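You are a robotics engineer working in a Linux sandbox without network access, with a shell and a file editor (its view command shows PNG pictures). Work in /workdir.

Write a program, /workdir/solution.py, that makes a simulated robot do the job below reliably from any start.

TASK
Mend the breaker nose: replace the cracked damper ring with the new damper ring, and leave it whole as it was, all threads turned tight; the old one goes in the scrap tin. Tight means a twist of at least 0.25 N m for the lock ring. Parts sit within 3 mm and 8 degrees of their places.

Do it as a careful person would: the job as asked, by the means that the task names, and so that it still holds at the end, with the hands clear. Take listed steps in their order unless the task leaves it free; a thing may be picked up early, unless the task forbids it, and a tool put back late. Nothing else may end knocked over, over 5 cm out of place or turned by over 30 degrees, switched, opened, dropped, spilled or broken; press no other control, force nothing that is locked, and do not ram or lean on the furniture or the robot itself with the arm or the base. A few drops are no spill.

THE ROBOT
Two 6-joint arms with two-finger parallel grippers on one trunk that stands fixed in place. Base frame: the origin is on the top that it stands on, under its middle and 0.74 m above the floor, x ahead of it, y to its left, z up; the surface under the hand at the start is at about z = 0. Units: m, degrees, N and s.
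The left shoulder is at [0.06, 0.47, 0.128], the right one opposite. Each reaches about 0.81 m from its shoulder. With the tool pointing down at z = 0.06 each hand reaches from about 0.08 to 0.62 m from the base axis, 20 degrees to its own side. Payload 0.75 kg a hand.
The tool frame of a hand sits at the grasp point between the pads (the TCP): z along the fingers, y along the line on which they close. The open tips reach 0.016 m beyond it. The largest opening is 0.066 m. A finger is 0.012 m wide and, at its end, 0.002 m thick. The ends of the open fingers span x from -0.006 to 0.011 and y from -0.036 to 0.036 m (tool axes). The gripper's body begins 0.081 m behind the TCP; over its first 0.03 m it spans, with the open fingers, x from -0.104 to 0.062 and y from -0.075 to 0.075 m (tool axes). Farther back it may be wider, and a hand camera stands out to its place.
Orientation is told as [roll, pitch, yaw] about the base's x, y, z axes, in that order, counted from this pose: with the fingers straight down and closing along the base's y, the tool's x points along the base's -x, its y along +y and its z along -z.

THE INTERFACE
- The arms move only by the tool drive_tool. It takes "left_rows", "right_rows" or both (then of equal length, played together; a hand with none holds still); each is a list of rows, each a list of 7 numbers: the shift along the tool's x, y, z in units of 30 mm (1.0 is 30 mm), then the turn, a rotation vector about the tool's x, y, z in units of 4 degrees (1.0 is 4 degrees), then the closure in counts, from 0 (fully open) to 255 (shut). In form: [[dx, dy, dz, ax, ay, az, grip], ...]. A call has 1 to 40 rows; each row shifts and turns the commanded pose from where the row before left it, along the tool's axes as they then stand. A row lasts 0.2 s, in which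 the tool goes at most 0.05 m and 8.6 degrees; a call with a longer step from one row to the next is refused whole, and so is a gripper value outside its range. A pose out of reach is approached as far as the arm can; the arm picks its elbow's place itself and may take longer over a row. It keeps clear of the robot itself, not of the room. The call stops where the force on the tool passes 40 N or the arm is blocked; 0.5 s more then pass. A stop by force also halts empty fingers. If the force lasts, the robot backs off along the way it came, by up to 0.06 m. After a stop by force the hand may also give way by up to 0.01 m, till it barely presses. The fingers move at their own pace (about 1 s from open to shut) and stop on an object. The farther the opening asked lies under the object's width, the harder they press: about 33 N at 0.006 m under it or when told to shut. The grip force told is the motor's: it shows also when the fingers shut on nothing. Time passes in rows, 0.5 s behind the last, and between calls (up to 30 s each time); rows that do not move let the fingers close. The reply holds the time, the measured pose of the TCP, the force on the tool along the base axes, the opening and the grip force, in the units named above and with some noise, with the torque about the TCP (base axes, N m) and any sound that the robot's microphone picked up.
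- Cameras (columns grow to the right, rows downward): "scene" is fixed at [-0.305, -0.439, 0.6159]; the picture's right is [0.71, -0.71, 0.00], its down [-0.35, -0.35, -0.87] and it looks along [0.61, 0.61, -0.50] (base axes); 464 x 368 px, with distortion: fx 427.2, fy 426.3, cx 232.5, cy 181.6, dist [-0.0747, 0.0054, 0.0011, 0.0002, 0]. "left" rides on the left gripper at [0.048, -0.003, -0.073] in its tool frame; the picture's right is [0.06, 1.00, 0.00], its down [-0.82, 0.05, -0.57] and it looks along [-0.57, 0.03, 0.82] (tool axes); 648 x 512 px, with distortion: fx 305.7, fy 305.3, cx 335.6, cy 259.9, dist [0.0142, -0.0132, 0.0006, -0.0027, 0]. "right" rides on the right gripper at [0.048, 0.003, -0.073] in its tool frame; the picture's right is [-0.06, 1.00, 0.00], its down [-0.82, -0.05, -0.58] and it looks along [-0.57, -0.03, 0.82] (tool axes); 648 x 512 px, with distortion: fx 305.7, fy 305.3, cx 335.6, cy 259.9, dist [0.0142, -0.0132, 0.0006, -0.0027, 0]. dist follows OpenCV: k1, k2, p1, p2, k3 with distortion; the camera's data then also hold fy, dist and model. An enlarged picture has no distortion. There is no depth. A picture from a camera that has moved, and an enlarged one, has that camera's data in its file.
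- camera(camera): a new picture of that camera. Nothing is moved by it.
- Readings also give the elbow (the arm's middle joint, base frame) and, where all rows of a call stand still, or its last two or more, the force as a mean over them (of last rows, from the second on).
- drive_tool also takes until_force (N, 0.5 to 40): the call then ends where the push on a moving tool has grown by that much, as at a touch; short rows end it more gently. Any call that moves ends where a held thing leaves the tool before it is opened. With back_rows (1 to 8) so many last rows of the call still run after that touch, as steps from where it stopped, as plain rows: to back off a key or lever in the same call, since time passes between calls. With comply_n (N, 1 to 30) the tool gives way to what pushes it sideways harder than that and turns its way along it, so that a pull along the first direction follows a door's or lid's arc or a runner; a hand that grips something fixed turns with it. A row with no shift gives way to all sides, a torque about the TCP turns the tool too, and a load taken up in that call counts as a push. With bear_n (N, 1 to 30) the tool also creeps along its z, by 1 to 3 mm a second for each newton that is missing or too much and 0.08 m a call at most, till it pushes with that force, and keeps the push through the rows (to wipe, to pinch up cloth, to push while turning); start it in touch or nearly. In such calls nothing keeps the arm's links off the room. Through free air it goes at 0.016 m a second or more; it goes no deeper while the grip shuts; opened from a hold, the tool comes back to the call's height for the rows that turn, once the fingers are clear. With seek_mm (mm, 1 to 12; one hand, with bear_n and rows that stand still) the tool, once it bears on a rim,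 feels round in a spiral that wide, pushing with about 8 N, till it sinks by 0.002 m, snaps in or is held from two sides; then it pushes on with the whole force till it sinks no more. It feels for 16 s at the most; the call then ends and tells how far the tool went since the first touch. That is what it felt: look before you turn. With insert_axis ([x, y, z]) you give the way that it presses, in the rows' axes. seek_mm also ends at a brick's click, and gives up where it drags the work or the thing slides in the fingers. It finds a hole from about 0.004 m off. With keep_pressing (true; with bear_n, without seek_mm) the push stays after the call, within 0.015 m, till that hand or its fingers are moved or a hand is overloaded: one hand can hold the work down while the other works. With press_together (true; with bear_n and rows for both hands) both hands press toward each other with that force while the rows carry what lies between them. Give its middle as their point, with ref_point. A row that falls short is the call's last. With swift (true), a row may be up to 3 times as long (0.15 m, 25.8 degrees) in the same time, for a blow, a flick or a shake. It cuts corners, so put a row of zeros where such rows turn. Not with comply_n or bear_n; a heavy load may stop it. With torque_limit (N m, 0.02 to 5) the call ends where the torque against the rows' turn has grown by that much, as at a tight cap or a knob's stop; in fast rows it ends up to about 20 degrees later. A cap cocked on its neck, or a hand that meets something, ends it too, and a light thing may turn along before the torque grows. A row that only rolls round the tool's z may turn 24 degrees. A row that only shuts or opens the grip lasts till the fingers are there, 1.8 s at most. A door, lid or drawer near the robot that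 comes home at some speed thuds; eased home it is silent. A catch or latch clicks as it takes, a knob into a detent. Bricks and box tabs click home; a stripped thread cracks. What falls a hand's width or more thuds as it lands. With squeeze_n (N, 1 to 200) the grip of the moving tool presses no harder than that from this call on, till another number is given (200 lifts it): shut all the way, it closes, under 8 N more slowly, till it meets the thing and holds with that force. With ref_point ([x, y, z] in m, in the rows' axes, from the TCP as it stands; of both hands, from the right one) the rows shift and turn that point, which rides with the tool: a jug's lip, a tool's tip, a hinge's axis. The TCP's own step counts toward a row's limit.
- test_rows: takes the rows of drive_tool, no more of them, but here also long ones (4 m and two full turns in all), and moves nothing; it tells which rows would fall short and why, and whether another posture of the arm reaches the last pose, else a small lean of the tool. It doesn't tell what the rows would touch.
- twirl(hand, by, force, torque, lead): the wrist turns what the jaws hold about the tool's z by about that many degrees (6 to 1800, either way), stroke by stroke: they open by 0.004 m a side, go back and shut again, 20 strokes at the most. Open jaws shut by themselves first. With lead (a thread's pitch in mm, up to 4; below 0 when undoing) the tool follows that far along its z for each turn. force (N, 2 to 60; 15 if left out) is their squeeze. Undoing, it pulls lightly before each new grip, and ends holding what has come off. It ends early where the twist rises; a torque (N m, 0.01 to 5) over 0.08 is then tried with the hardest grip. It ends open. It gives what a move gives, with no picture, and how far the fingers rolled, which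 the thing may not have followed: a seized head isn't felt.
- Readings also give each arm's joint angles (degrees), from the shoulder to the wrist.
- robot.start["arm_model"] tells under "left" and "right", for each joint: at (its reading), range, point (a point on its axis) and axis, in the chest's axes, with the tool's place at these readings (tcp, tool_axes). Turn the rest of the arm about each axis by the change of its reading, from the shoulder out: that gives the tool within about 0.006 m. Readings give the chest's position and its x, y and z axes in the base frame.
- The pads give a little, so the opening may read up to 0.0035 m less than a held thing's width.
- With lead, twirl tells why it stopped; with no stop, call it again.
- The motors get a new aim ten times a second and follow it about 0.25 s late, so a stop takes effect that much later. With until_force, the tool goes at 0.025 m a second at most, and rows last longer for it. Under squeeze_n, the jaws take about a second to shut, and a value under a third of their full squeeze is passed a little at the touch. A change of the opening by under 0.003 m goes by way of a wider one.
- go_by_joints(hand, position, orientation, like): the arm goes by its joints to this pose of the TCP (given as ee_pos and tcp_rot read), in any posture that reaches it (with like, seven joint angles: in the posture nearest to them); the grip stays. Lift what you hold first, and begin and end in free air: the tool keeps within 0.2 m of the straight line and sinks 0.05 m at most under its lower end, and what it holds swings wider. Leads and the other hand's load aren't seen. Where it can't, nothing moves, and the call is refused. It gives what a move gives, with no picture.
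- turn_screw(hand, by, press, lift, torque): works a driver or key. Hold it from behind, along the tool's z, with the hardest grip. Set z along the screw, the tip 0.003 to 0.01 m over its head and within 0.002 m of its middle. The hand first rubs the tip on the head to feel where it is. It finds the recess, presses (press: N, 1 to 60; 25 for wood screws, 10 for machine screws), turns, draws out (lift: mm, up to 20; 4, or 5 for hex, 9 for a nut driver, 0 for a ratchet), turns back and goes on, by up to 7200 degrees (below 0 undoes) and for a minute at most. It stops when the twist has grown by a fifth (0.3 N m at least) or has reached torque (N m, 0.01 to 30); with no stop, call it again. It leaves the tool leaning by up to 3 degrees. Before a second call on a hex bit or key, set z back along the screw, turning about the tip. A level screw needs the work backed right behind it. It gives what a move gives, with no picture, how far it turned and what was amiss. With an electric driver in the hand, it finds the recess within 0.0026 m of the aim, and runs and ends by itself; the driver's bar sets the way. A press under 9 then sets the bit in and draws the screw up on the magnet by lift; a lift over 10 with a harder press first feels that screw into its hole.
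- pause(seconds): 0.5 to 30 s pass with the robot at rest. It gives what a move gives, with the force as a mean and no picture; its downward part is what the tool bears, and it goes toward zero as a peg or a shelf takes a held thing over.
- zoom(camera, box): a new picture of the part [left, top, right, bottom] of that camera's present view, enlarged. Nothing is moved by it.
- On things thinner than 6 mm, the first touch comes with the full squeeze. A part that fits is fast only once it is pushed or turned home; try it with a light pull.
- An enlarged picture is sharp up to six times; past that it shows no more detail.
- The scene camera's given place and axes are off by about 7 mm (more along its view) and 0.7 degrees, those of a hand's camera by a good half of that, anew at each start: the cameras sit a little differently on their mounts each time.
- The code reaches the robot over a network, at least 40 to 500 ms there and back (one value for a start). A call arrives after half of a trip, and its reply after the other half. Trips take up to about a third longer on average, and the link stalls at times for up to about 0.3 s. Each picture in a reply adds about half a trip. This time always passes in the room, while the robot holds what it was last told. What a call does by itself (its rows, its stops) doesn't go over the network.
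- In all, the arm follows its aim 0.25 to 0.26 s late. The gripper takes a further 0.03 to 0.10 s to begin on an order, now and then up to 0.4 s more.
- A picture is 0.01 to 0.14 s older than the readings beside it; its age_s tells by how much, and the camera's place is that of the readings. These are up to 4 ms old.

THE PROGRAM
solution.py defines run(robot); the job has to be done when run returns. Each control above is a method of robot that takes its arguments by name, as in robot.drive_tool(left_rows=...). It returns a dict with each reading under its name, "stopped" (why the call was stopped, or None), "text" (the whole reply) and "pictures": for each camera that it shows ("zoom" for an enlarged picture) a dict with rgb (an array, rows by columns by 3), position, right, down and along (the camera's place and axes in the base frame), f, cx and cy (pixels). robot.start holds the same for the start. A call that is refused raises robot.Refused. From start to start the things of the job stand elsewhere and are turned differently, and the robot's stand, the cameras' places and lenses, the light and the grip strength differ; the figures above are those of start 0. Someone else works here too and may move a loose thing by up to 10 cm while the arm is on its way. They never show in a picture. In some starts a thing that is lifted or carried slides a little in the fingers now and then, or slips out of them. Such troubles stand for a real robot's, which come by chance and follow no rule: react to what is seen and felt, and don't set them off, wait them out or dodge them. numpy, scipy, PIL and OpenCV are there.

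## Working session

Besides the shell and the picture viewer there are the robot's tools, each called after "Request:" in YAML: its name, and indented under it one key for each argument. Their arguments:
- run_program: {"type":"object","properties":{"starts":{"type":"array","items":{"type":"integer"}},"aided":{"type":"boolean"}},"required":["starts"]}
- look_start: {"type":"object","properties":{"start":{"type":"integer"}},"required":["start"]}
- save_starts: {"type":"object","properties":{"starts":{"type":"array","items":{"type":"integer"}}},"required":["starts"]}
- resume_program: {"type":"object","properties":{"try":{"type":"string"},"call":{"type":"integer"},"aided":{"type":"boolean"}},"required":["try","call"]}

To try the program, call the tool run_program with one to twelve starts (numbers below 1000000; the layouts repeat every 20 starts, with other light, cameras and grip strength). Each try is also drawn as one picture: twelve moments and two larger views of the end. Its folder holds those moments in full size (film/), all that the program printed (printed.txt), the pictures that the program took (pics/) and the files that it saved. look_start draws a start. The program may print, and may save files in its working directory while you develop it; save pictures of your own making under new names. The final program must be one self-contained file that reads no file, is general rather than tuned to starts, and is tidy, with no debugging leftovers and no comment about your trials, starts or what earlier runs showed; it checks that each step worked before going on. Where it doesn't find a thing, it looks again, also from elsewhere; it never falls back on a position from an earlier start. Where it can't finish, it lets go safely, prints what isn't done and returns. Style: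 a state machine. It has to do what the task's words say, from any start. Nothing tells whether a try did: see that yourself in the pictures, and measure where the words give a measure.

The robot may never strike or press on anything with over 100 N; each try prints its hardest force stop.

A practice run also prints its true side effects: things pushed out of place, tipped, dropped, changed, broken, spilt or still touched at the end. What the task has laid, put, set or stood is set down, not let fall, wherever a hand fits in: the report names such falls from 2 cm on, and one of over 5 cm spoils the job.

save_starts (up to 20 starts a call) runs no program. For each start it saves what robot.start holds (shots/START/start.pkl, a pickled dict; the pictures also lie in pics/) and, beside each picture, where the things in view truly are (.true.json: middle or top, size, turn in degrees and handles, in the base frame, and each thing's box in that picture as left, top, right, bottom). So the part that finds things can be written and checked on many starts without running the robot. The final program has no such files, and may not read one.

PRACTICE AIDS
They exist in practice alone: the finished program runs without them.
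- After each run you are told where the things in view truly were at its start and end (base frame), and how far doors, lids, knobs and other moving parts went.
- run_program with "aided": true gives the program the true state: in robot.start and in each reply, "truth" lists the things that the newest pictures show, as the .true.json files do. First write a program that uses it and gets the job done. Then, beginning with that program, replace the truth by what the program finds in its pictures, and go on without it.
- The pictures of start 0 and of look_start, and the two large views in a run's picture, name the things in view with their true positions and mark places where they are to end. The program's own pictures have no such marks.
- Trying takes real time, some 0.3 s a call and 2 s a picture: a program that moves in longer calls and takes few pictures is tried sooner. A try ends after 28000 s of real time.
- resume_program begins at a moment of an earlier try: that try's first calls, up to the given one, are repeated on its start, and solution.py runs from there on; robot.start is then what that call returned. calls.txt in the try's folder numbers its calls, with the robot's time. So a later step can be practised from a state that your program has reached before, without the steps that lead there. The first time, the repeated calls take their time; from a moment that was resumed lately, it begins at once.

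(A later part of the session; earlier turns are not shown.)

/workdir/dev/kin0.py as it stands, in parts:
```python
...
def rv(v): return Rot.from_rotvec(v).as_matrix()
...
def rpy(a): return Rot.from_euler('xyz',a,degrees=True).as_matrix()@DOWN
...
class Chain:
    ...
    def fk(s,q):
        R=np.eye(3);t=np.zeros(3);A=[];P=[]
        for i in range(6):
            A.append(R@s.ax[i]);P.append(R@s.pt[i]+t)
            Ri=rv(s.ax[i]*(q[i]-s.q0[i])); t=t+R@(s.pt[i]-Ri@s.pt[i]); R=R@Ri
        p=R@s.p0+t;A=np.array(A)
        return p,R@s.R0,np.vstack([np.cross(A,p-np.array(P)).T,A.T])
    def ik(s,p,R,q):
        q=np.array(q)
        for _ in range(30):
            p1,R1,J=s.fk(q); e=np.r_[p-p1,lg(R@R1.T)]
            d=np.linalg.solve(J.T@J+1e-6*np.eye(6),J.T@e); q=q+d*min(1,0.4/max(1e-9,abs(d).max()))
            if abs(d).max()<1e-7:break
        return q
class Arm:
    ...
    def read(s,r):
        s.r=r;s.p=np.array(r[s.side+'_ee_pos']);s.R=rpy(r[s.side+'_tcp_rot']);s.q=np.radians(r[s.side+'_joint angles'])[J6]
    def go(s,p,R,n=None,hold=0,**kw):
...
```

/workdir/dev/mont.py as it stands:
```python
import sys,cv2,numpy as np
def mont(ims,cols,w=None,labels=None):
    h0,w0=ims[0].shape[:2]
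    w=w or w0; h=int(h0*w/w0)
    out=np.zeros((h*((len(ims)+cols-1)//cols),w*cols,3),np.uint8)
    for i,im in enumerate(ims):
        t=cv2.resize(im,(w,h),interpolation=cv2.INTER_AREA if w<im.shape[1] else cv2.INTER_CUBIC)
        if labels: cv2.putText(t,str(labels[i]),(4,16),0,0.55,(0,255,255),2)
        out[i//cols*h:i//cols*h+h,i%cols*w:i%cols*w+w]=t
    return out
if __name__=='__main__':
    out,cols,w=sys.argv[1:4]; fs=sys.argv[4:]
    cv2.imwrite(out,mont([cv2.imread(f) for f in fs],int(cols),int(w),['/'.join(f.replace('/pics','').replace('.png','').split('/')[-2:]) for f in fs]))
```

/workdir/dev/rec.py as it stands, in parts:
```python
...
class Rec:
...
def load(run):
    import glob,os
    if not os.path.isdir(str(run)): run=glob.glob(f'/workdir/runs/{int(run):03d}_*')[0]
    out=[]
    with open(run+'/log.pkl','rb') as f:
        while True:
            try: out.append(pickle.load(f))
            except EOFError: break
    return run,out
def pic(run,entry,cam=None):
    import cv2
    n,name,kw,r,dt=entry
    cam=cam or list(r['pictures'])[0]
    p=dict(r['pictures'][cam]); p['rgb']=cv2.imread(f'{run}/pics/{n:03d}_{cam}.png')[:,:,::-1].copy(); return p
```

View /workdir/v/a.png

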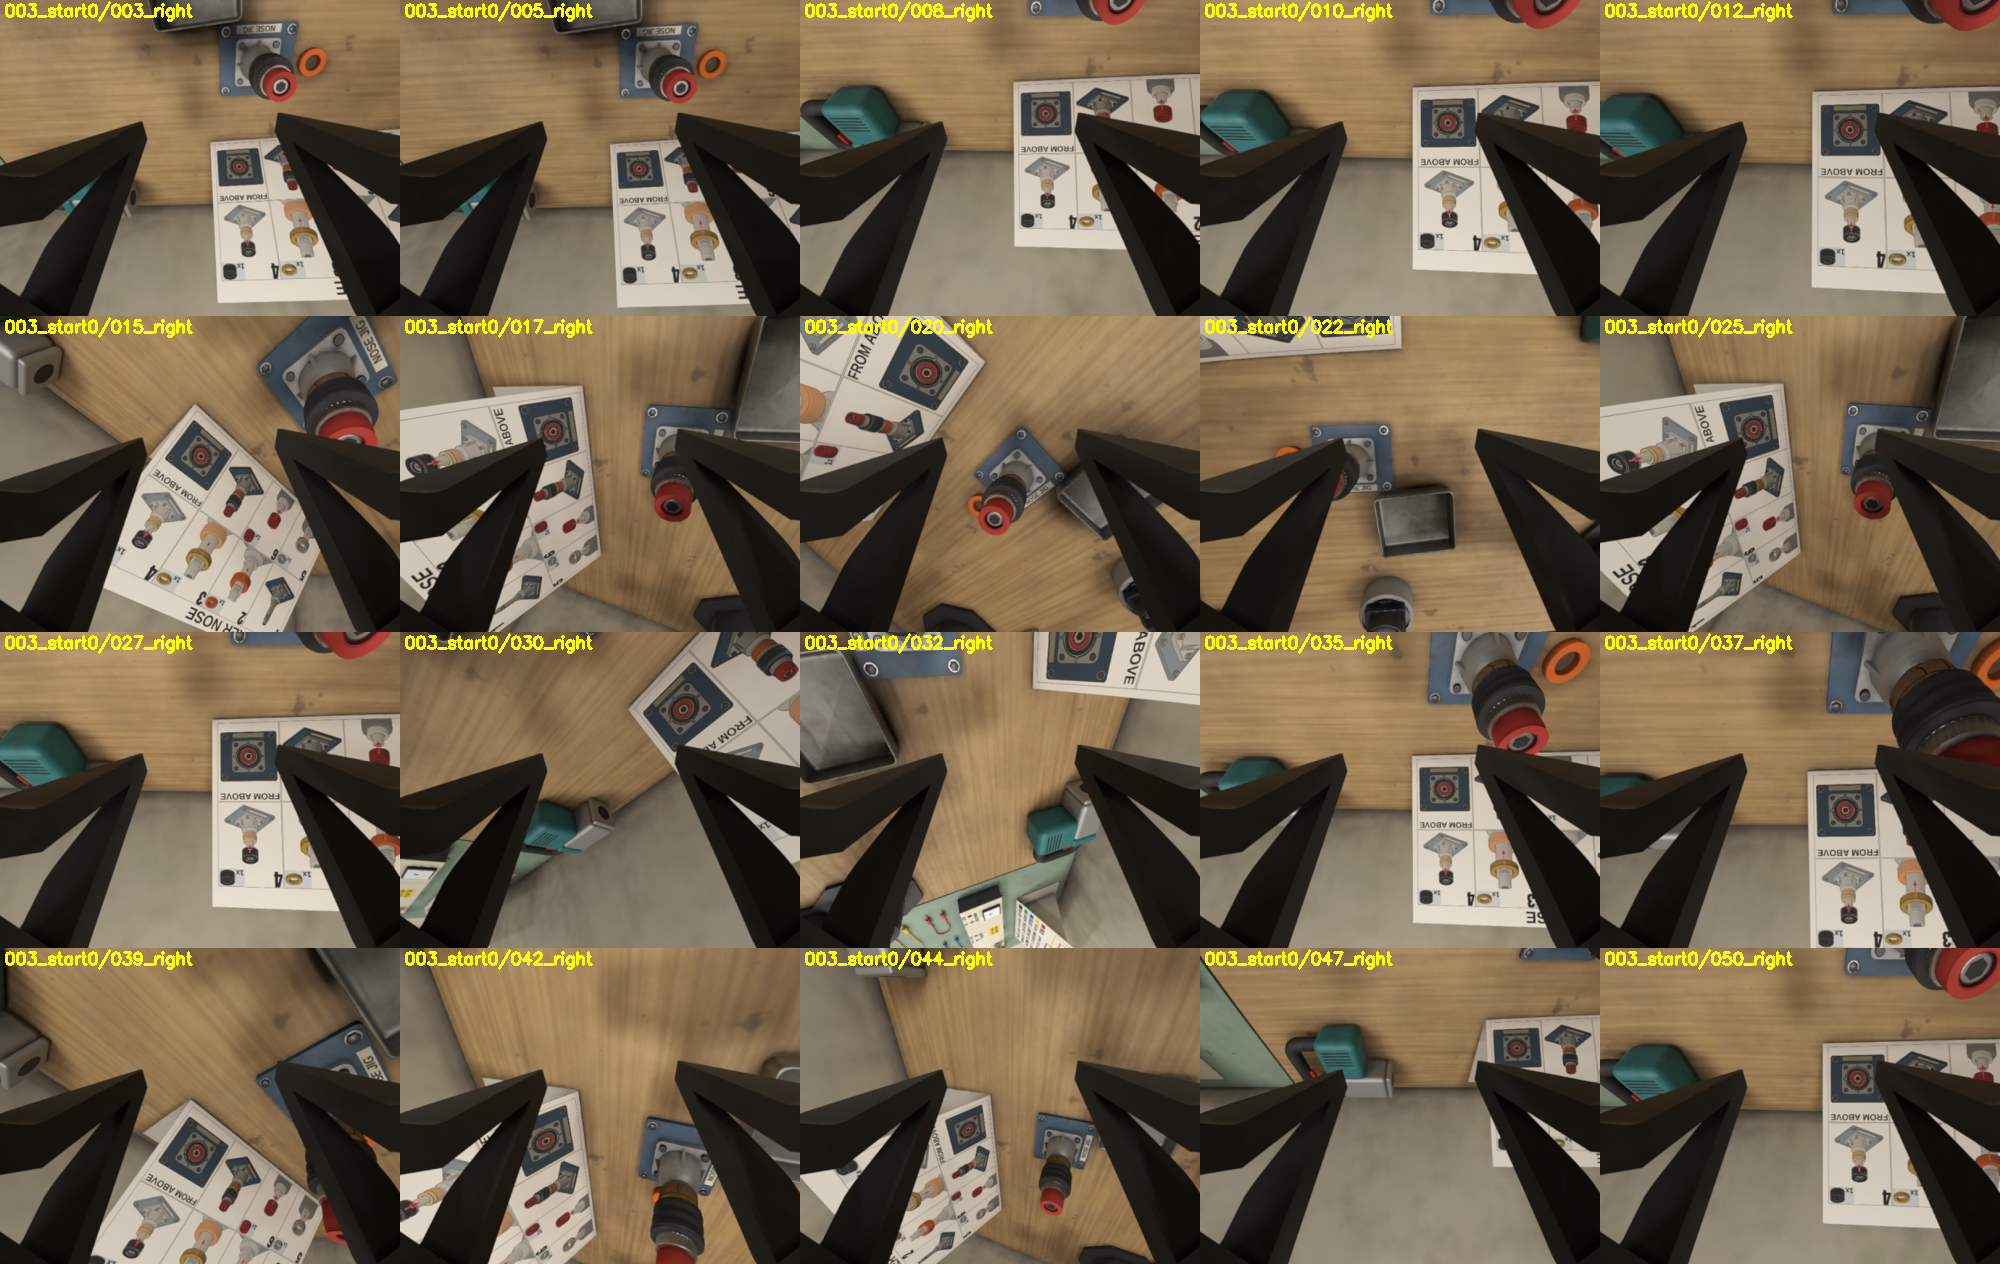

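```bash
cd /workdir; python3 - <<'E'
import sys; sys.path.insert(0,'/workdir/dev')
from rec import *
run,L=load('runs/003_start0')
for e in L[1:9]:
    print(e[0],e[1],[np.round(v[0],2).tolist()+[len(v)] for k,v in e[2].items() if 'rows' in k]); print(e[3]['text'])
E
ls runs/003_start0/pics | head -30; head -12 runs/003_start0/calls.txt; cat runs/003_start0/printed.txt
```

```text
1 drive_tool [[0.25, 0.73, 0.11, 0.02, -0.01, -0.0, 0.0, 6]]
t: 1.8
left_ee_pos: [0.251, 0.3286, 0.3192]
left_tcp_rot: [0.2, 0.3, 0.0]
left_force: [6.6, -5.5, 8.4]
left_wrist_torque: [0.29, 0.21, 0.04]
left_grip_width: 0.066
left_gripper_force: 0.2
left_joint angles: [36.5, -20.2, 0.0, 92.9, 0.0, 107.6, 36.5]
left_elbow: [0.0198, 0.4967, 0.4283]
right_ee_pos: [0.283, -0.0659, 0.3032]
right_tcp_rot: [-0.9, 0.5, 0.1]
right_force: [5.0, 9.6, 7.5]
right_wrist_torque: [-0.15, -0.04, -0.02]
right_grip_width: 0.066
right_gripper_force: 0.1
right_joint angles: [61.1, 30.3, 0.0, 30.6, 0.1, 120.1, 61.0]
right_elbow: [0.1581, -0.2914, 0.3567]
left joints allow a turn about the tool's z of: [210.0, -130.0]
chest position: [0.0002, -0.0001, 0.128]
chest axes: [[1.0, 0.0, 0.0], [0.0, 1.0, 0.0], [0.0, 0.0, 1.0]]
2 drive_tool [[0.43, 0.6, 0.09, -0.03, -0.02, 0.0, 0.0, 9]]
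t: 2.7
left_ee_pos: [0.251, 0.3291, 0.3187]
left_tcp_rot: [0.2, 0.4, 0.1]
left_force: [7.3, -7.3, 8.3]
left_wrist_torque: [0.24, 0.18, 0.09]
left_grip_width: 0.066
left_gripper_force: 0.0
left_joint angles: [36.3, -20.3, 0.0, 93.1, 0.1, 107.6, 36.4]
left_elbow: [0.0236, 0.4991, 0.4318]
right_ee_pos: [0.265, -0.0383, 0.3053]
right_tcp_rot: [1.0, -0.5, 0.2]
right_force: [-4.6, -11.8, -11.7]
right_wrist_torque: [2.54, -1.27, -0.01]
right_grip_width: 0.066
right_gripper_force: 0.1
right_joint angles: [64.6, 38.1, 0.0, 15.6, 0.0, 125.2, 64.4]
right_elbow: [0.1597, -0.2599, 0.3261]
right hand out of reach, approached as far as the arm can: row 2 (row 2: joint 5 at its end (1 is at the shoulder); short by 0.012 m and 0.0 degrees)
right joints allow a turn about the tool's z of: [110.0, -240.0]
chest position: [0.0002, -0.0001, 0.128]
chest axes: [[1.0, 0.0, 0.0], [0.0, 1.0, 0.0], [0.0, 0.0, 1.0]]
3 camera []
taken
4 drive_tool [[-0.56, 0.0, 0.22, 0.0, 1.67, 0.0, 0.0, 6]]
t: 3.6
left_ee_pos: [0.251, 0.3291, 0.3186]
left_tcp_rot: [0.2, 0.4, 0.1]
left_force: [6.7, -5.9, 7.3]
left_wrist_torque: [0.28, 0.21, 0.05]
left_grip_width: 0.066
left_gripper_force: 0.1
left_joint angles: [36.3, -20.3, 0.0, 93.1, 0.1, 107.6, 36.4]
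left_elbow: [0.0236, 0.4991, 0.4318]
right_ee_pos: [0.266, -0.0386, 0.3033]
right_tcp_rot: [1.1, 0.2, 0.3]
right_force: [-5.4, -8.0, -9.0]
right_wrist_torque: [2.06, -1.06, -0.09]
right_grip_width: 0.066
right_gripper_force: 0.0
right_joint angles: [64.2, 38.1, 0.0, 16.0, 0.9, 125.0, 64.4]
right_elbow: [0.1617, -0.2628, 0.3285]
right hand out of reach, approached as far as the arm can: row 1 (row 1: joint 5 at its end (1 is at the shoulder); short by 0.015 m and 5.0 degrees)
right joints allow a turn about the tool's z of: [110.0, -240.0]
chest position: [0.0002, -0.0001, 0.128]
chest axes: [[1.0, 0.0, 0.0], [0.0, 1.0, 0.0], [0.0, 0.0, 1.0]]
5 camera []
taken
6 drive_tool [[-0.39, 0.0, 0.09, 0.0, -1.67, 0.0, 0.0, 6]]
t: 5.4
left_ee_pos: [0.2509, 0.3292, 0.3185]
left_tcp_rot: [0.2, 0.4, 0.1]
left_force: [5.8, -6.0, 6.0]
left_mean force: [6.19, -5.69, 6.79]
left_wrist_torque: [0.25, 0.2, 0.06]
left_grip_width: 0.066
left_gripper_force: 0.1
left_joint angles: [36.3, -20.3, 0.0, 93.2, 0.1, 107.5, 36.4]
left_elbow: [0.0218, 0.4987, 0.431]
right_ee_pos: [0.3014, -0.0382, 0.2802]
right_tcp_rot: [-1.5, -17.9, 0.6]
right_force: [10.4, 25.7, 13.3]
right_mean force: [10.69, 25.36, 13.41]
right_wrist_torque: [-0.31, 0.29, -0.09]
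right_grip_width: 0.066
right_gripper_force: 0.1
right_joint angles: [67.5, 27.2, 0.0, 42.8, -17.4, 103.6, 62.0]
right_elbow: [0.1353, -0.2943, 0.3679]
right joints allow a turn about the tool's z of: [110.0, -230.0]
chest position: [0.0002, -0.0001, 0.128]
chest axes: [[1.0, 0.0, 0.0], [0.0, 1.0, 0.0], [0.0, 0.0, 1.0]]
7 camera []
taken
8 drive_tool [[0.0, 0.0, 0.67, 0.0, 0.0, 0.0, 0.0, 5]]
t: 7.0
left_ee_pos: [0.2508, 0.3293, 0.3184]
left_tcp_rot: [0.2, 0.4, 0.1]
left_force: [5.3, -5.5, 5.5]
left_mean force: [5.63, -5.5, 5.89]
left_wrist_torque: [0.23, 0.16, 0.05]
left_grip_width: 0.066
left_gripper_force: 0.1
left_joint angles: [36.3, -20.3, 0.0, 93.2, 0.1, 107.5, 36.4]
left_elbow: [0.0218, 0.4987, 0.431]
right_ee_pos: [0.3125, -0.0384, 0.2421]
right_tcp_rot: [-1.5, -18.1, 0.6]
right_force: [9.1, 23.8, 10.2]
right_mean force: [9.38, 23.5, 9.77]
right_wrist_torque: [-0.39, 0.09, -0.13]
right_grip_width: 0.066
right_gripper_force: 0.1
right_joint angles: [66.4, 25.1, 0.0, 53.9, -17.1, 94.6, 63.6]
right_elbow: [0.1328, -0.3037, 0.3753]
right joints allow a turn about the tool's z of: [110.0, -230.0]
chest position: [0.0002, -0.0001, 0.128]
chest axes: [[1.0, 0.0, 0.0], [0.0, 1.0, 0.0], [0.0, 0.0, 1.0]]
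000_left.json
000_left.png
000_right.json
000_right.png
000_scene.json
000_scene.png
003_right.json
003_right.png
005_right.json
005_right.png
008_right.json
008_right.png
010_right.json
010_right.png
012_right.json
012_right.png
015_right.json
015_right.png
017_right.json
017_right.png
020_right.json
020_right.png
022_right.json
022_right.png
025_right.json
025_right.png
027_right.json
027_right.png
030_right.json
030_right.png
1 1.8 s drive_tool
2 2.7 s drive_tool
3 2.8 s camera
4 3.6 s drive_tool
5 3.6 s camera
6 5.4 s drive_tool
7 5.5 s camera
8 7.0 s drive_tool
9 7.1 s camera
10 8.5 s drive_tool
11 8.6 s camera
12 11.2 s drive_tool
```

```bash
cd /workdir; python3 - <<'E'
import re
s=open('dev/rec.py').read()
s=s.replace("    return run,out\n","""    fs=sorted((f for f in glob.glob(run+'/pics/*.png') if not os.path.basename(f).startswith('000_')),key=lambda f:int(os.path.basename(f).split('_')[0]))
    es=[p for e in out[1:] for p in e[3]['pictures'].values()]
    for p,f in zip(es,fs[len(fs)-len(es):] if len(fs)>len(es)+1 else fs): p['file']=f
    for c,p in out[0][3]['pictures'].items(): p['file']=f'{run}/pics/000_{c}.png'
    return run,out
""").replace("f'{run}/pics/{n:03d}_{cam}.png'","p['file']")
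open('dev/rec.py','w').write(s)
E
python3 - <<'E'
import sys; sys.path.insert(0,'/workdir/dev')
from rec import *; from kin0 import *
np.set_printoptions(precision=2,suppress=True,linewidth=200)
run,L=load('runs/003_start0')
st=L[0][3]; ch=Chain(st,'right')
for d in [0.2,0.3,0.4,0.45,0.48,0.5,0.52,0.54,0.555,0.57,0.58,0.6]:
    ok=[]
    for z in np.arange(0.0,0.4,0.005):
        p=np.array([0.06+d*0.4,-0.47+d*np.sqrt(1-.16),z]);q=ch.ik(p,DOWN,np.radians([60,20,70,0,90,60]))
        if np.linalg.norm(ch.fk(q)[0]-p)<1e-4 and np.degrees(q[4])<125 and np.degrees(q[2])>3 and np.degrees(q[1])<69: ok.append(z)
    print(d,ok[:1],ok[-1:])
for n,name,kw,r,dt in L[:100]:
    if 'right_mean force' in r:
        side='right'
        p=np.array(r[side+'_ee_pos']);R=rpy(r[side+'_tcp_rot']);q=np.radians(r[side+'_joint angles'])[J6]
        p1,R1,J=ch.fk(q)
        print(n,(p1-p)*1e3,np.degrees(lg(R1@R.T)),np.degrees(q),J.T@np.r_[r[side+'_mean force'],r[side+'_wrist_torque']],[k for k in r if 'reach' in k])
E
```

```text
0.2 [np.float64(0.0)] [np.float64(0.395)]
0.3 [np.float64(0.0)] [np.float64(0.395)]
0.4 [np.float64(0.0)] [np.float64(0.36)]
0.45 [np.float64(0.0)] [np.float64(0.325)]
0.48 [np.float64(0.0)] [np.float64(0.295)]
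0.5 [np.float64(0.0)] [np.float64(0.27)]
0.52 [np.float64(0.0)] [np.float64(0.23500000000000001)]
0.54 [np.float64(0.0)] [np.float64(0.2)]
0.555 [np.float64(0.0)] [np.float64(0.17)]
0.57 [np.float64(0.0)] [np.float64(0.13)]
0.58 [np.float64(0.0)] [np.float64(0.1)]
0.6 [np.float64(0.0)] [np.float64(0.005)]
6 [ 0.28 -0.13 -0.15] [0.03 0.09 0.02] [ 67.5  27.2  42.8 -17.4 103.6  62. ] [ 1.42 -2.01 -6.05 -0.11 -5.35 -0.02] []
8 [-0.12 -0.24 -0.31] [-0.01  0.02  0.05] [ 66.4  25.1  53.9 -17.1  94.6  63.6] [ 1.75 -1.58 -6.04 -0.22 -4.83  0.  ] []
10 [-0.43 -0.11 -0.36] [-0.05  0.08 -0.04] [ 65.5  24.9  58.8 -16.9  89.9  64.1] [ 1.71 -1.49 -6.13 -0.27 -4.7  -0.04] []
12 [ 0.05 -0.17  0.41] [ 0.01 -0.07 -0.06] [ 65.7  24.7  57.1 -17.   92.   19. ] [-0.24  3.24  1.99  0.34  0.08 -0.01] []
14 [ 0.01 -0.09  0.79] [ 0.09 -0.02 -0.05] [ 65.9  24.6  56.6 -17.1  92.4 -26. ] [ 0.54  0.55 -1.74 -0.1  -1.84 -0.02] []
16 [-0.04  0.05 -0.08] [ 0.    0.   -0.06] [ 65.9  24.6  56.6 -17.1  92.1 -70.9] [ 1.05 -0.44 -3.88 -0.17 -3.35  0.04] []
18 [-0.05 -0.03 -0.15] [ 0.02  0.   -0.01] [  65.9   24.5   56.6  -17.1   92.2 -116.1] [-0.23  2.41  1.93  0.37  0.24  0.05] []
20 [-0.14 -0.12  0.56] [ 0.02 -0.03  0.1 ] [ 65.9  24.4  56.5 -17.   92.2 -26.5] [ 0.71  0.46 -1.74  0.16 -1.91 -0.01] []
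22 [-0.05  0.3  -0.11] [ 0.03 -0.01  0.09] [ 65.9  24.4  56.6 -17.   92.   63.6] [ 1.17 -1.3  -4.77 -0.26 -3.65 -0.05] []
24 [-0.56  0.14 -0.24] [-0.04  0.06  0.12] [ 65.9  24.3  56.7 -16.9  92.1 108.3] [ 0.84  0.25 -2.04  0.08 -2.06 -0.06] []
26 [ 0.22 -0.28  0.33] [ 0.06  0.01 -0.07] [ 65.8  24.2  56.7 -16.9  92.1 153.8] [ 0.51  0.22 -1.91 -0.03 -1.79 -0.02] []
28 [-0.02  0.14 -0.44] [-0.07 -0.04 -0.01] [ 73.5  18.8  69.7 -17.9  87.5  73.7] [ 1.06 -0.69 -5.46 -0.44 -3.99  0.01] []
30 [-0.4   0.01 -0.32] [-0.05  0.04 -0.01] [ 70.6  19.4  80.3 -18.1  74.   74.4] [ 0.38 -2.5  -2.53 -0.19 -0.48  0.  ] []
32 [-0.13  0.07 -0.18] [ 0.07 -0.01 -0.04] [ 66.5  11.2  94.3 -18.2  69.   26.9] [ 1.12 -0.36 -4.77 -0.14 -2.94  0.05] []
34 [-0.14 -0.22 -0.52] [-0.12 -0.04 -0.02] [ 57.2  10.5  92.2 -16.6  69.3 -28.3] [0.02 2.77 1.97 0.47 0.2  0.08] []
36 [ 0.36 -0.02  0.08] [ 0.01 -0.06 -0.1 ] [ 56.1  -4.   91.8 -15.6  82.8 -33.6] [ 0.39  2.6   2.01  0.42 -0.21 -0.03] []
38 [-0.12  0.03 -0.14] [-0.02 -0.05  0.01] [ 59.9  -4.4  76.5 -16.1  98.4  55.8] [-0.56  2.14  3.47  0.34  1.15 -0.04] []
40 [-0.28  0.4  -0.52] [-0.    0.03  0.08] [ 66.6  23.1  53.  -17.1  95.7  63.3] [-1.33  2.78  6.07  0.41  4.2  -0.06] []
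41 [-0.07  0.33  0.24] [ 0.07 -0.05 -0.03] [ 66.6  19.5  63.6 -16.8  90.7  64.8] [ 1.29 -1.25 -5.78 -0.39 -4.21 -0.02] []
43 [-0.28  0.04 -0.28] [-0.03  0.04  0.07] [ 66.7  19.5  63.7 -16.4  90.9  64.8] [ 0.04  0.39 -1.64 -0.29 -1.86 -0.03] []
45 [ 0.18 -0.08 -0.39] [-0.13 -0.   -0.04] [ 67.3  19.5  63.9 -16.4  90.9  65.4] [ 0.44 -0.8  -3.19 -0.25 -2.57 -0.01] []
47 [ 0.03 -0.13  0.17] [ 0.04  0.03 -0.13] [ 67.7  19.4  63.9 -16.3  91.1  65.8] [ 0.38 -1.38 -3.75 -0.43 -2.8   0.  ] []
49 [ 0.13 -0.23  0.09] [-0.03 -0.08 -0.06] [ 67.9  19.4  64.3 -15.7  91.1  66. ] [ 0.4  -1.62 -4.05 -0.47 -2.84 -0.  ] []
51 [-0.37 -0.19  0.12] [-0.04 -0.04  0.11] [ 68.4  19.4  64.6 -15.5  91.2  66.3] [ 0.35 -1.75 -3.6  -0.46 -2.36 -0.03] []
53 [-0.55  0.33  0.28] [0.12 0.02 0.06] [ 68.3  19.4  64.6 -15.7  91.3  66.1] [ 0.39 -0.08 -0.79  0.01 -0.66  0.03] []
55 [ 0.17 -0.14  0.18] [ 0.    0.04 -0.05] [ 67.8  19.4  64.6 -15.7  91.3  65.7] [ 0.38  0.7  -0.31  0.26 -0.36  0.01] []
57 [-0.39  0.21 -0.3 ] [-0.    0.03  0.06] [ 67.4  19.4  64.6 -15.9  91.2  65.3] [0.25 1.76 1.3  0.45 0.45 0.01] []
59 [-0.15  0.31  0.45] [ 0.04 -0.04  0.04] [ 67.   19.3  64.5 -16.2  90.9  65. ] [0.23 1.86 1.07 0.42 0.07 0.03] []
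61 [-0.37  0.15 -0.15] [-0.02  0.02  0.09] [ 66.7  19.3  64.3 -16.5  90.9  64.6] [0.14 3.44 3.22 0.71 0.99 0.03] []
63 [ 0.05 -0.11 -0.46] [-0.07  0.02 -0.08] [ 66.2  19.3  63.7 -16.9  90.7  64.5] [ 0.41  1.69 -0.3   0.15 -0.93  0.06] []
65 [ 0.37 -0.08  0.24] [ 0.04 -0.06  0.02] [ 65.9  19.1  63.7 -17.2  90.6  64.1] [ 0.68  2.08  0.16  0.47 -0.9   0.02] []
67 [ 0.23 -0.23  0.  ] [-0.11 -0.04 -0.01] [ 65.6  19.   63.5 -17.7  90.6  64. ] [ 0.42  2.37  0.49  0.41 -0.72 -0.04] []
69 [-0.45  0.37  0.3 ] [ 0.07 -0.03  0.07] [ 65.1  18.9  62.6 -17.9  90.6  63.5] [ 0.31  2.36  0.75  0.4  -0.36 -0.02] []
71 [-0.24  0.21 -0.39] [-0.02 -0.    0.05] [ 64.8  18.9  62.6 -18.1  90.6  63.2] [ 0.38  2.87  1.56  0.59 -0.03  0.03] []
73 [ 0.25 -0.17 -0.34] [-0.03 -0.01 -0.07] [ 64.1  18.7  62.4 -18.2  90.5  63.1] [0.21 3.14 2.2  0.63 0.16 0.02] []
75 [-0.25  0.09 -0.48] [-0.02  0.02  0.08] [ 63.9  18.4  62.2 -18.5  90.3  62.8] [ 0.53  2.27  0.47  0.48 -0.56  0.03] []
77 [-0.28  0.64  0.47] [ 0.14 -0.02  0.07] [ 64.   18.3  62.1 -18.4  90.2  62.9] [ 0.04  2.24  0.95  0.09 -0.41 -0.03] []
79 [-0.17  0.34  0.24] [ 0.03 -0.05  0.02] [ 64.5  18.3  62.1 -18.2  90.4  63.1] [ 0.28  0.32 -1.67 -0.15 -1.93  0.05] []
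81 [-0.18 -0.07 -0.12] [-0.08  0.02  0.01] [ 64.8  18.3  62.6 -17.8  90.4  63.6] [ 0.86 -1.64 -5.12 -0.49 -3.47  0.01] []
83 [ 0.24 -0.01 -0.45] [-0.06 -0.01  0.04] [ 65.3  18.3  62.7 -17.7  90.5  63.8] [ 0.15 -0.31 -2.06 -0.3  -1.54  0.01] []
85 [ 0.1   0.05 -0.38] [-0.06  0.07 -0.02] [ 65.7  18.3  62.9 -17.6  90.5  64.2] [ 0.41 -1.81 -3.96 -0.49 -2.63  0.01] []
87 [ 0.06  0.05 -0.36] [-0.13 -0.05 -0.03] [ 66.2  18.3  63.  -17.2  90.7  64.6] [ 0.22 -1.74 -3.11 -0.46 -2.08  0.03] []
89 [-0.19  0.24 -0.32] [0.01 0.09 0.03] [ 66.5  18.3  63.4 -16.9  90.7  64.9] [ 0.22 -1.98 -3.56 -0.55 -2.06 -0.02] []
91 [ 0.34  0.28 -0.36] [-0.    0.   -0.06] [ 66.8  18.3  63.8 -16.4  90.7  65.1] [ 0.33 -1.77 -2.96 -0.38 -1.64  0.01] []
93 [-0.16  0.28 -0.51] [ 0.04  0.03 -0.01] [ 66.8  18.3  63.9 -16.3  90.7  65.1] [ 0.17 -1.54 -2.21 -0.34 -1.11  0.05] []
94 [ 0.04  0.38 -0.11] [ 0.04  0.03 -0.01] [ 66.8  18.3  63.9 -16.3  90.7  65.1] [ 0.1  -1.01 -1.45 -0.26 -0.71  0.02] []
95 [-0.32 -0.1  -0.52] [-0.08  0.12 -0.03] [ 66.9  18.3  64.  -16.4  90.8  65.1] [-0.21 -0.27 -0.01  0.03 -0.02 -0.03] []
98 [ 0.2   0.29 -0.14] [ 0.04 -0.    0.02] [ 23.  -37.4 101.   -6.6  98.7  20.8] [ 0.25 -0.23 -2.86 -0.   -1.8   0.03] []
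```

```bash
cd /workdir; cat > solution.py <<'E'
import sys; sys.path.insert(0,'/workdir/dev')
from rec import Rec
from kin0 import *
import pickle
def okq(A,p,R):
    q=A.ch.ik(p,R,A.q); d=np.degrees(q)
    return np.linalg.norm(A.ch.fk(q)[0]-p)<1e-4 and d[4]<124 and d[2]>4 and abs(d[5])<172
def run(robot):
    robot=Rec(robot)
    nose=np.array([t for t in robot.start['truth'] if t['name']=='dust cap'][0]['centre']);nose[2]=0
    L=Arm(robot,'left');R=Arm(robot,'right')
    for A,B,sg in((R,L,1),(L,R,-1)):
        B.go([0.25,0.33*sg,0.32],rpy([0,0,0]))
        d=nose-[0.06,-0.47*sg,0]; az=np.degrees(np.arctan2(d[1],d[0]))
        for back,z,yaw,lean in [(0.08,0.25,az,0),(0,0.21,az,0),(0,0.19,az,0),(0,0.19,az,10),(0,0.2,0,0),(0,0.2,-45*sg,0),(0,0.2,-90*sg,0),(0,0.2,45*sg,0),(0,0.2,90*sg,0),(0,0.2,135*sg,0),(0,0.2,180*sg,0),(0.09,0.2,az,0),(0.09,0.12,az,0),(0.09,0.12,az,30),(0.07,0.12,az,45),(0.09,0.2,az,10),(0,0.2,az,0)]:
            Z=rv([0,0,np.radians(az)]); p=nose+Z@[-back,0,z]
            for l in range(lean,60,2):
                Rm=rv(Z@[0,-np.radians(l),0])@rpy([0,0,yaw])
                if okq(A,p,Rm):break
            A.go(p,Rm,hold=3)
            r=robot.camera(camera=A.side)
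            if lean>=30 or (back==0.09 and z==0.12) or (z==0.19 and lean==0): robot.zoom(camera=A.side,box=[180,0,480,240]); robot.zoom(camera=A.side,box=[180,160,480,400])
        for i in range(5): robot.pause(seconds=1)
        robot.camera(camera=A.side)
        p0=A.cp.copy()
        for d in [(0,0,3),(0,0,6),(0,0,0),(0,0,-6),(0,0,0),(-3,0,0),(-6,0,0),(0,0,0),(0,3,0),(0,6,0),(0,0,0),(0,-6,0),(0,0,0)]:
            A.go(p0+Z@d/1000,A.cR,hold=3)
            robot.pause(seconds=1.5);robot.pause(seconds=1.5)
            robot.camera(camera=A.side)
        A.go(nose+Z@[-0.1,0,0.25],rpy([0,0,az]))
E
```

```text
(no output)
```

Request:
run_program:
  starts: [0,8,14,6]
  aided: true

```text
start 0: the program ran to its end; ended at 260 s after 204 calls; force stops 0; side effects: none; picture: runs/004_start0/film.png
truly, at the start (base frame, m): new damper ring middle [0.289, 0.136, 0.007], turned 169.0 degrees; thrust collar middle [0.285, 0.04, 0.084], turned -90.0 degrees; grip sleeve middle [0.285, 0.04, 0.105], turned -90.0 degrees; lock ring middle [0.285, 0.04, 0.127], turned -90.0 degrees; dust cap middle [0.285, 0.04, 0.145], turned -90.0 degrees; cracked damper ring middle [0.285, 0.04, 0.073], turned -90.0 degrees; scrap tin top [0.175, -0.059, 0.004], turned -86.0 degrees; scrap tin middle [0.175, -0.059, 0.018], turned -86.0 degrees; breaker leaflet middle [0.532, 0.169, 0.133], turned -88.0 degrees
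truly, at the end (base frame, m): new damper ring middle [0.289, 0.136, 0.007], turned 169.0 degrees; thrust collar middle [0.285, 0.04, 0.084], turned -90.0 degrees; grip sleeve middle [0.285, 0.04, 0.105], turned -90.0 degrees; lock ring middle [0.285, 0.04, 0.127], turned -90.0 degrees; dust cap middle [0.285, 0.04, 0.145], turned -90.0 degrees; cracked damper ring middle [0.285, 0.04, 0.073], turned -90.0 degrees; scrap tin top [0.175, -0.059, 0.004], turned -86.0 degrees; scrap tin middle [0.175, -0.059, 0.018], turned -86.0 degrees; breaker leaflet middle [0.532, 0.169, 0.133], turned -88.0 degrees; demolition breaker middle [0.539, -0.374, 0.04], turned -90.0 degrees; extension bar middle [-0.015, 0.34, 0.009], turned -94.0 degrees

start 8: the program ran to its end; ended at 293 s after 204 calls; force stops 0; side effects: none; picture: runs/004_start8/film.png
truly, at the start (base frame, m): new damper ring middle [0.306, 0.186, 0.007], turned -127.0 degrees; grip sleeve middle [0.235, -0.01, 0.105], turned -90.0 degrees; lock ring middle [0.235, -0.01, 0.127], turned -90.0 degrees; dust cap middle [0.235, -0.01, 0.145], turned -90.0 degrees; cracked damper ring middle [0.235, -0.01, 0.073], turned -90.0 degrees; scrap tin top [0.186, -0.251, 0.004], turned -130.0 degrees; breaker leaflet middle [0.502, 0.02, 0.133], turned -88.0 degrees; scrap tin middle [0.186, -0.251, 0.018], turned -130.0 degrees; demolition breaker middle [0.489, -0.424, 0.04], turned -90.0 degrees
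truly, at the end (base frame, m): new damper ring middle [0.306, 0.186, 0.007], turned -127.0 degrees; thrust collar middle [0.235, -0.01, 0.084], turned -90.0 degrees; grip sleeve middle [0.235, -0.01, 0.105], turned -90.0 degrees; lock ring middle [0.235, -0.01, 0.127], turned -90.0 degrees; dust cap middle [0.235, -0.01, 0.145], turned -90.0 degrees; cracked damper ring middle [0.235, -0.01, 0.073], turned -90.0 degrees; scrap tin top [0.186, -0.251, 0.004], turned -130.0 degrees; scrap tin middle [0.186, -0.251, 0.018], turned -130.0 degrees; breaker leaflet middle [0.502, 0.02, 0.133], turned -88.0 degrees; demolition breaker middle [0.489, -0.424, 0.04], turned -90.0 degrees; extension bar middle [-0.065, 0.29, 0.009], turned -94.0 degrees

start 14: the program ran to its end; ended at 304 s after 204 calls; force stops 0; side effects: none; picture: runs/004_start14/film.png
truly, at the start (base frame, m): new damper ring middle [0.247, -0.048, 0.007], turned -84.0 degrees; grip sleeve middle [0.185, 0.04, 0.105], turned -90.0 degrees; lock ring middle [0.185, 0.04, 0.127], turned -90.0 degrees; dust cap middle [0.185, 0.04, 0.145], turned -90.0 degrees; cracked damper ring middle [0.185, 0.04, 0.073], turned -90.0 degrees; scrap tin top [0.136, -0.202, 0.004], turned -61.0 degrees; breaker leaflet middle [0.428, 0.077, 0.133], turned -82.0 degrees; scrap tin middle [0.136, -0.202, 0.018], turned -61.0 degrees; demolition breaker middle [0.439, -0.374, 0.04], turned -90.0 degrees
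truly, at the end (base frame, m): new damper ring middle [0.247, -0.048, 0.007], turned -84.0 degrees; thrust collar middle [0.185, 0.04, 0.084], turned -90.0 degrees; grip sleeve middle [0.185, 0.04, 0.105], turned -90.0 degrees; lock ring middle [0.185, 0.04, 0.127], turned -90.0 degrees; dust cap middle [0.185, 0.04, 0.145], turned -90.0 degrees; cracked damper ring middle [0.185, 0.04, 0.073], turned -90.0 degrees; scrap tin top [0.136, -0.202, 0.004], turned -61.0 degrees; breaker leaflet middle [0.428, 0.077, 0.133], turned -82.0 degrees; demolition breaker middle [0.439, -0.374, 0.04], turned -90.0 degrees; scrap tin middle [0.136, -0.202, 0.018], turned -61.0 degrees; extension bar middle [-0.115, 0.34, 0.009], turned -94.0 degrees

start 6: the program ran to its end; ended at 296 s after 204 calls; force stops 0; side effects: none; picture: runs/004_start6/film.png
truly, at the start (base frame, m): new damper ring middle [0.211, 0.12, 0.007], turned -54.0 degrees; grip sleeve middle [0.285, -0.01, 0.105], turned -90.0 degrees; lock ring middle [0.285, -0.01, 0.127], turned -90.0 degrees; dust cap middle [0.285, -0.01, 0.145], turned -90.0 degrees; cracked damper ring middle [0.285, -0.01, 0.073], turned -90.0 degrees; scrap tin top [0.198, -0.217, 0.004], turned -79.0 degrees; breaker leaflet middle [0.498, -0.059, 0.133], turned -100.0 degrees; scrap tin middle [0.198, -0.217, 0.018], turned -79.0 degrees; demolition breaker middle [0.539, -0.424, 0.04], turned -90.0 degrees
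truly, at the end (base frame, m): new damper ring middle [0.211, 0.12, 0.007], turned -54.0 degrees; thrust collar middle [0.285, -0.01, 0.084], turned -90.0 degrees; grip sleeve middle [0.285, -0.01, 0.105], turned -90.0 degrees; lock ring middle [0.285, -0.01, 0.127], turned -90.0 degrees; dust cap middle [0.285, -0.01, 0.145], turned -90.0 degrees; cracked damper ring middle [0.285, -0.01, 0.073], turned -90.0 degrees; scrap tin top [0.198, -0.217, 0.004], turned -79.0 degrees; breaker leaflet middle [0.498, -0.059, 0.133], turned -100.0 degrees; scrap tin middle [0.198, -0.217, 0.018], turned -79.0 degrees; extension bar middle [-0.015, 0.29, 0.009], turned -94.0 degrees; demolition breaker middle [0.539, -0.424, 0.04], turned -90.0 degrees
```

```bash
cd /workdir; ls -la --time-style=full-iso runs/004*/log.pkl runs/004*/solution.py; python3 dev/mont.py v/a.png 5 400 $(ls runs/004_start8/pics/*.png | sed -n 4,28p)
```

```text
-rw-r--r-- 1 agent agent 597667 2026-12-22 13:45:10.262919561 +0000 runs/004_start0/log.pkl
-rw-r--r-- 1 agent agent   1761 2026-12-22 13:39:39.697394128 +0000 runs/004_start0/solution.py
-rw-r--r-- 1 agent agent 579821 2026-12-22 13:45:51.431718365 +0000 runs/004_start14/log.pkl
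-rw-r--r-- 1 agent agent   1761 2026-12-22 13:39:41.569686081 +0000 runs/004_start14/solution.py
-rw-r--r-- 1 agent agent 593279 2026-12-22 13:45:35.708183327 +0000 runs/004_start6/log.pkl
-rw-r--r-- 1 agent agent   1761 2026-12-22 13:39:37.076718541 +0000 runs/004_start6/solution.py
-rw-r--r-- 1 agent agent 592154 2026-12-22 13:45:46.348145871 +0000 runs/004_start8/log.pkl
-rw-r--r-- 1 agent agent   1761 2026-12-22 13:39:37.967754284 +0000 runs/004_start8/solution.py
```

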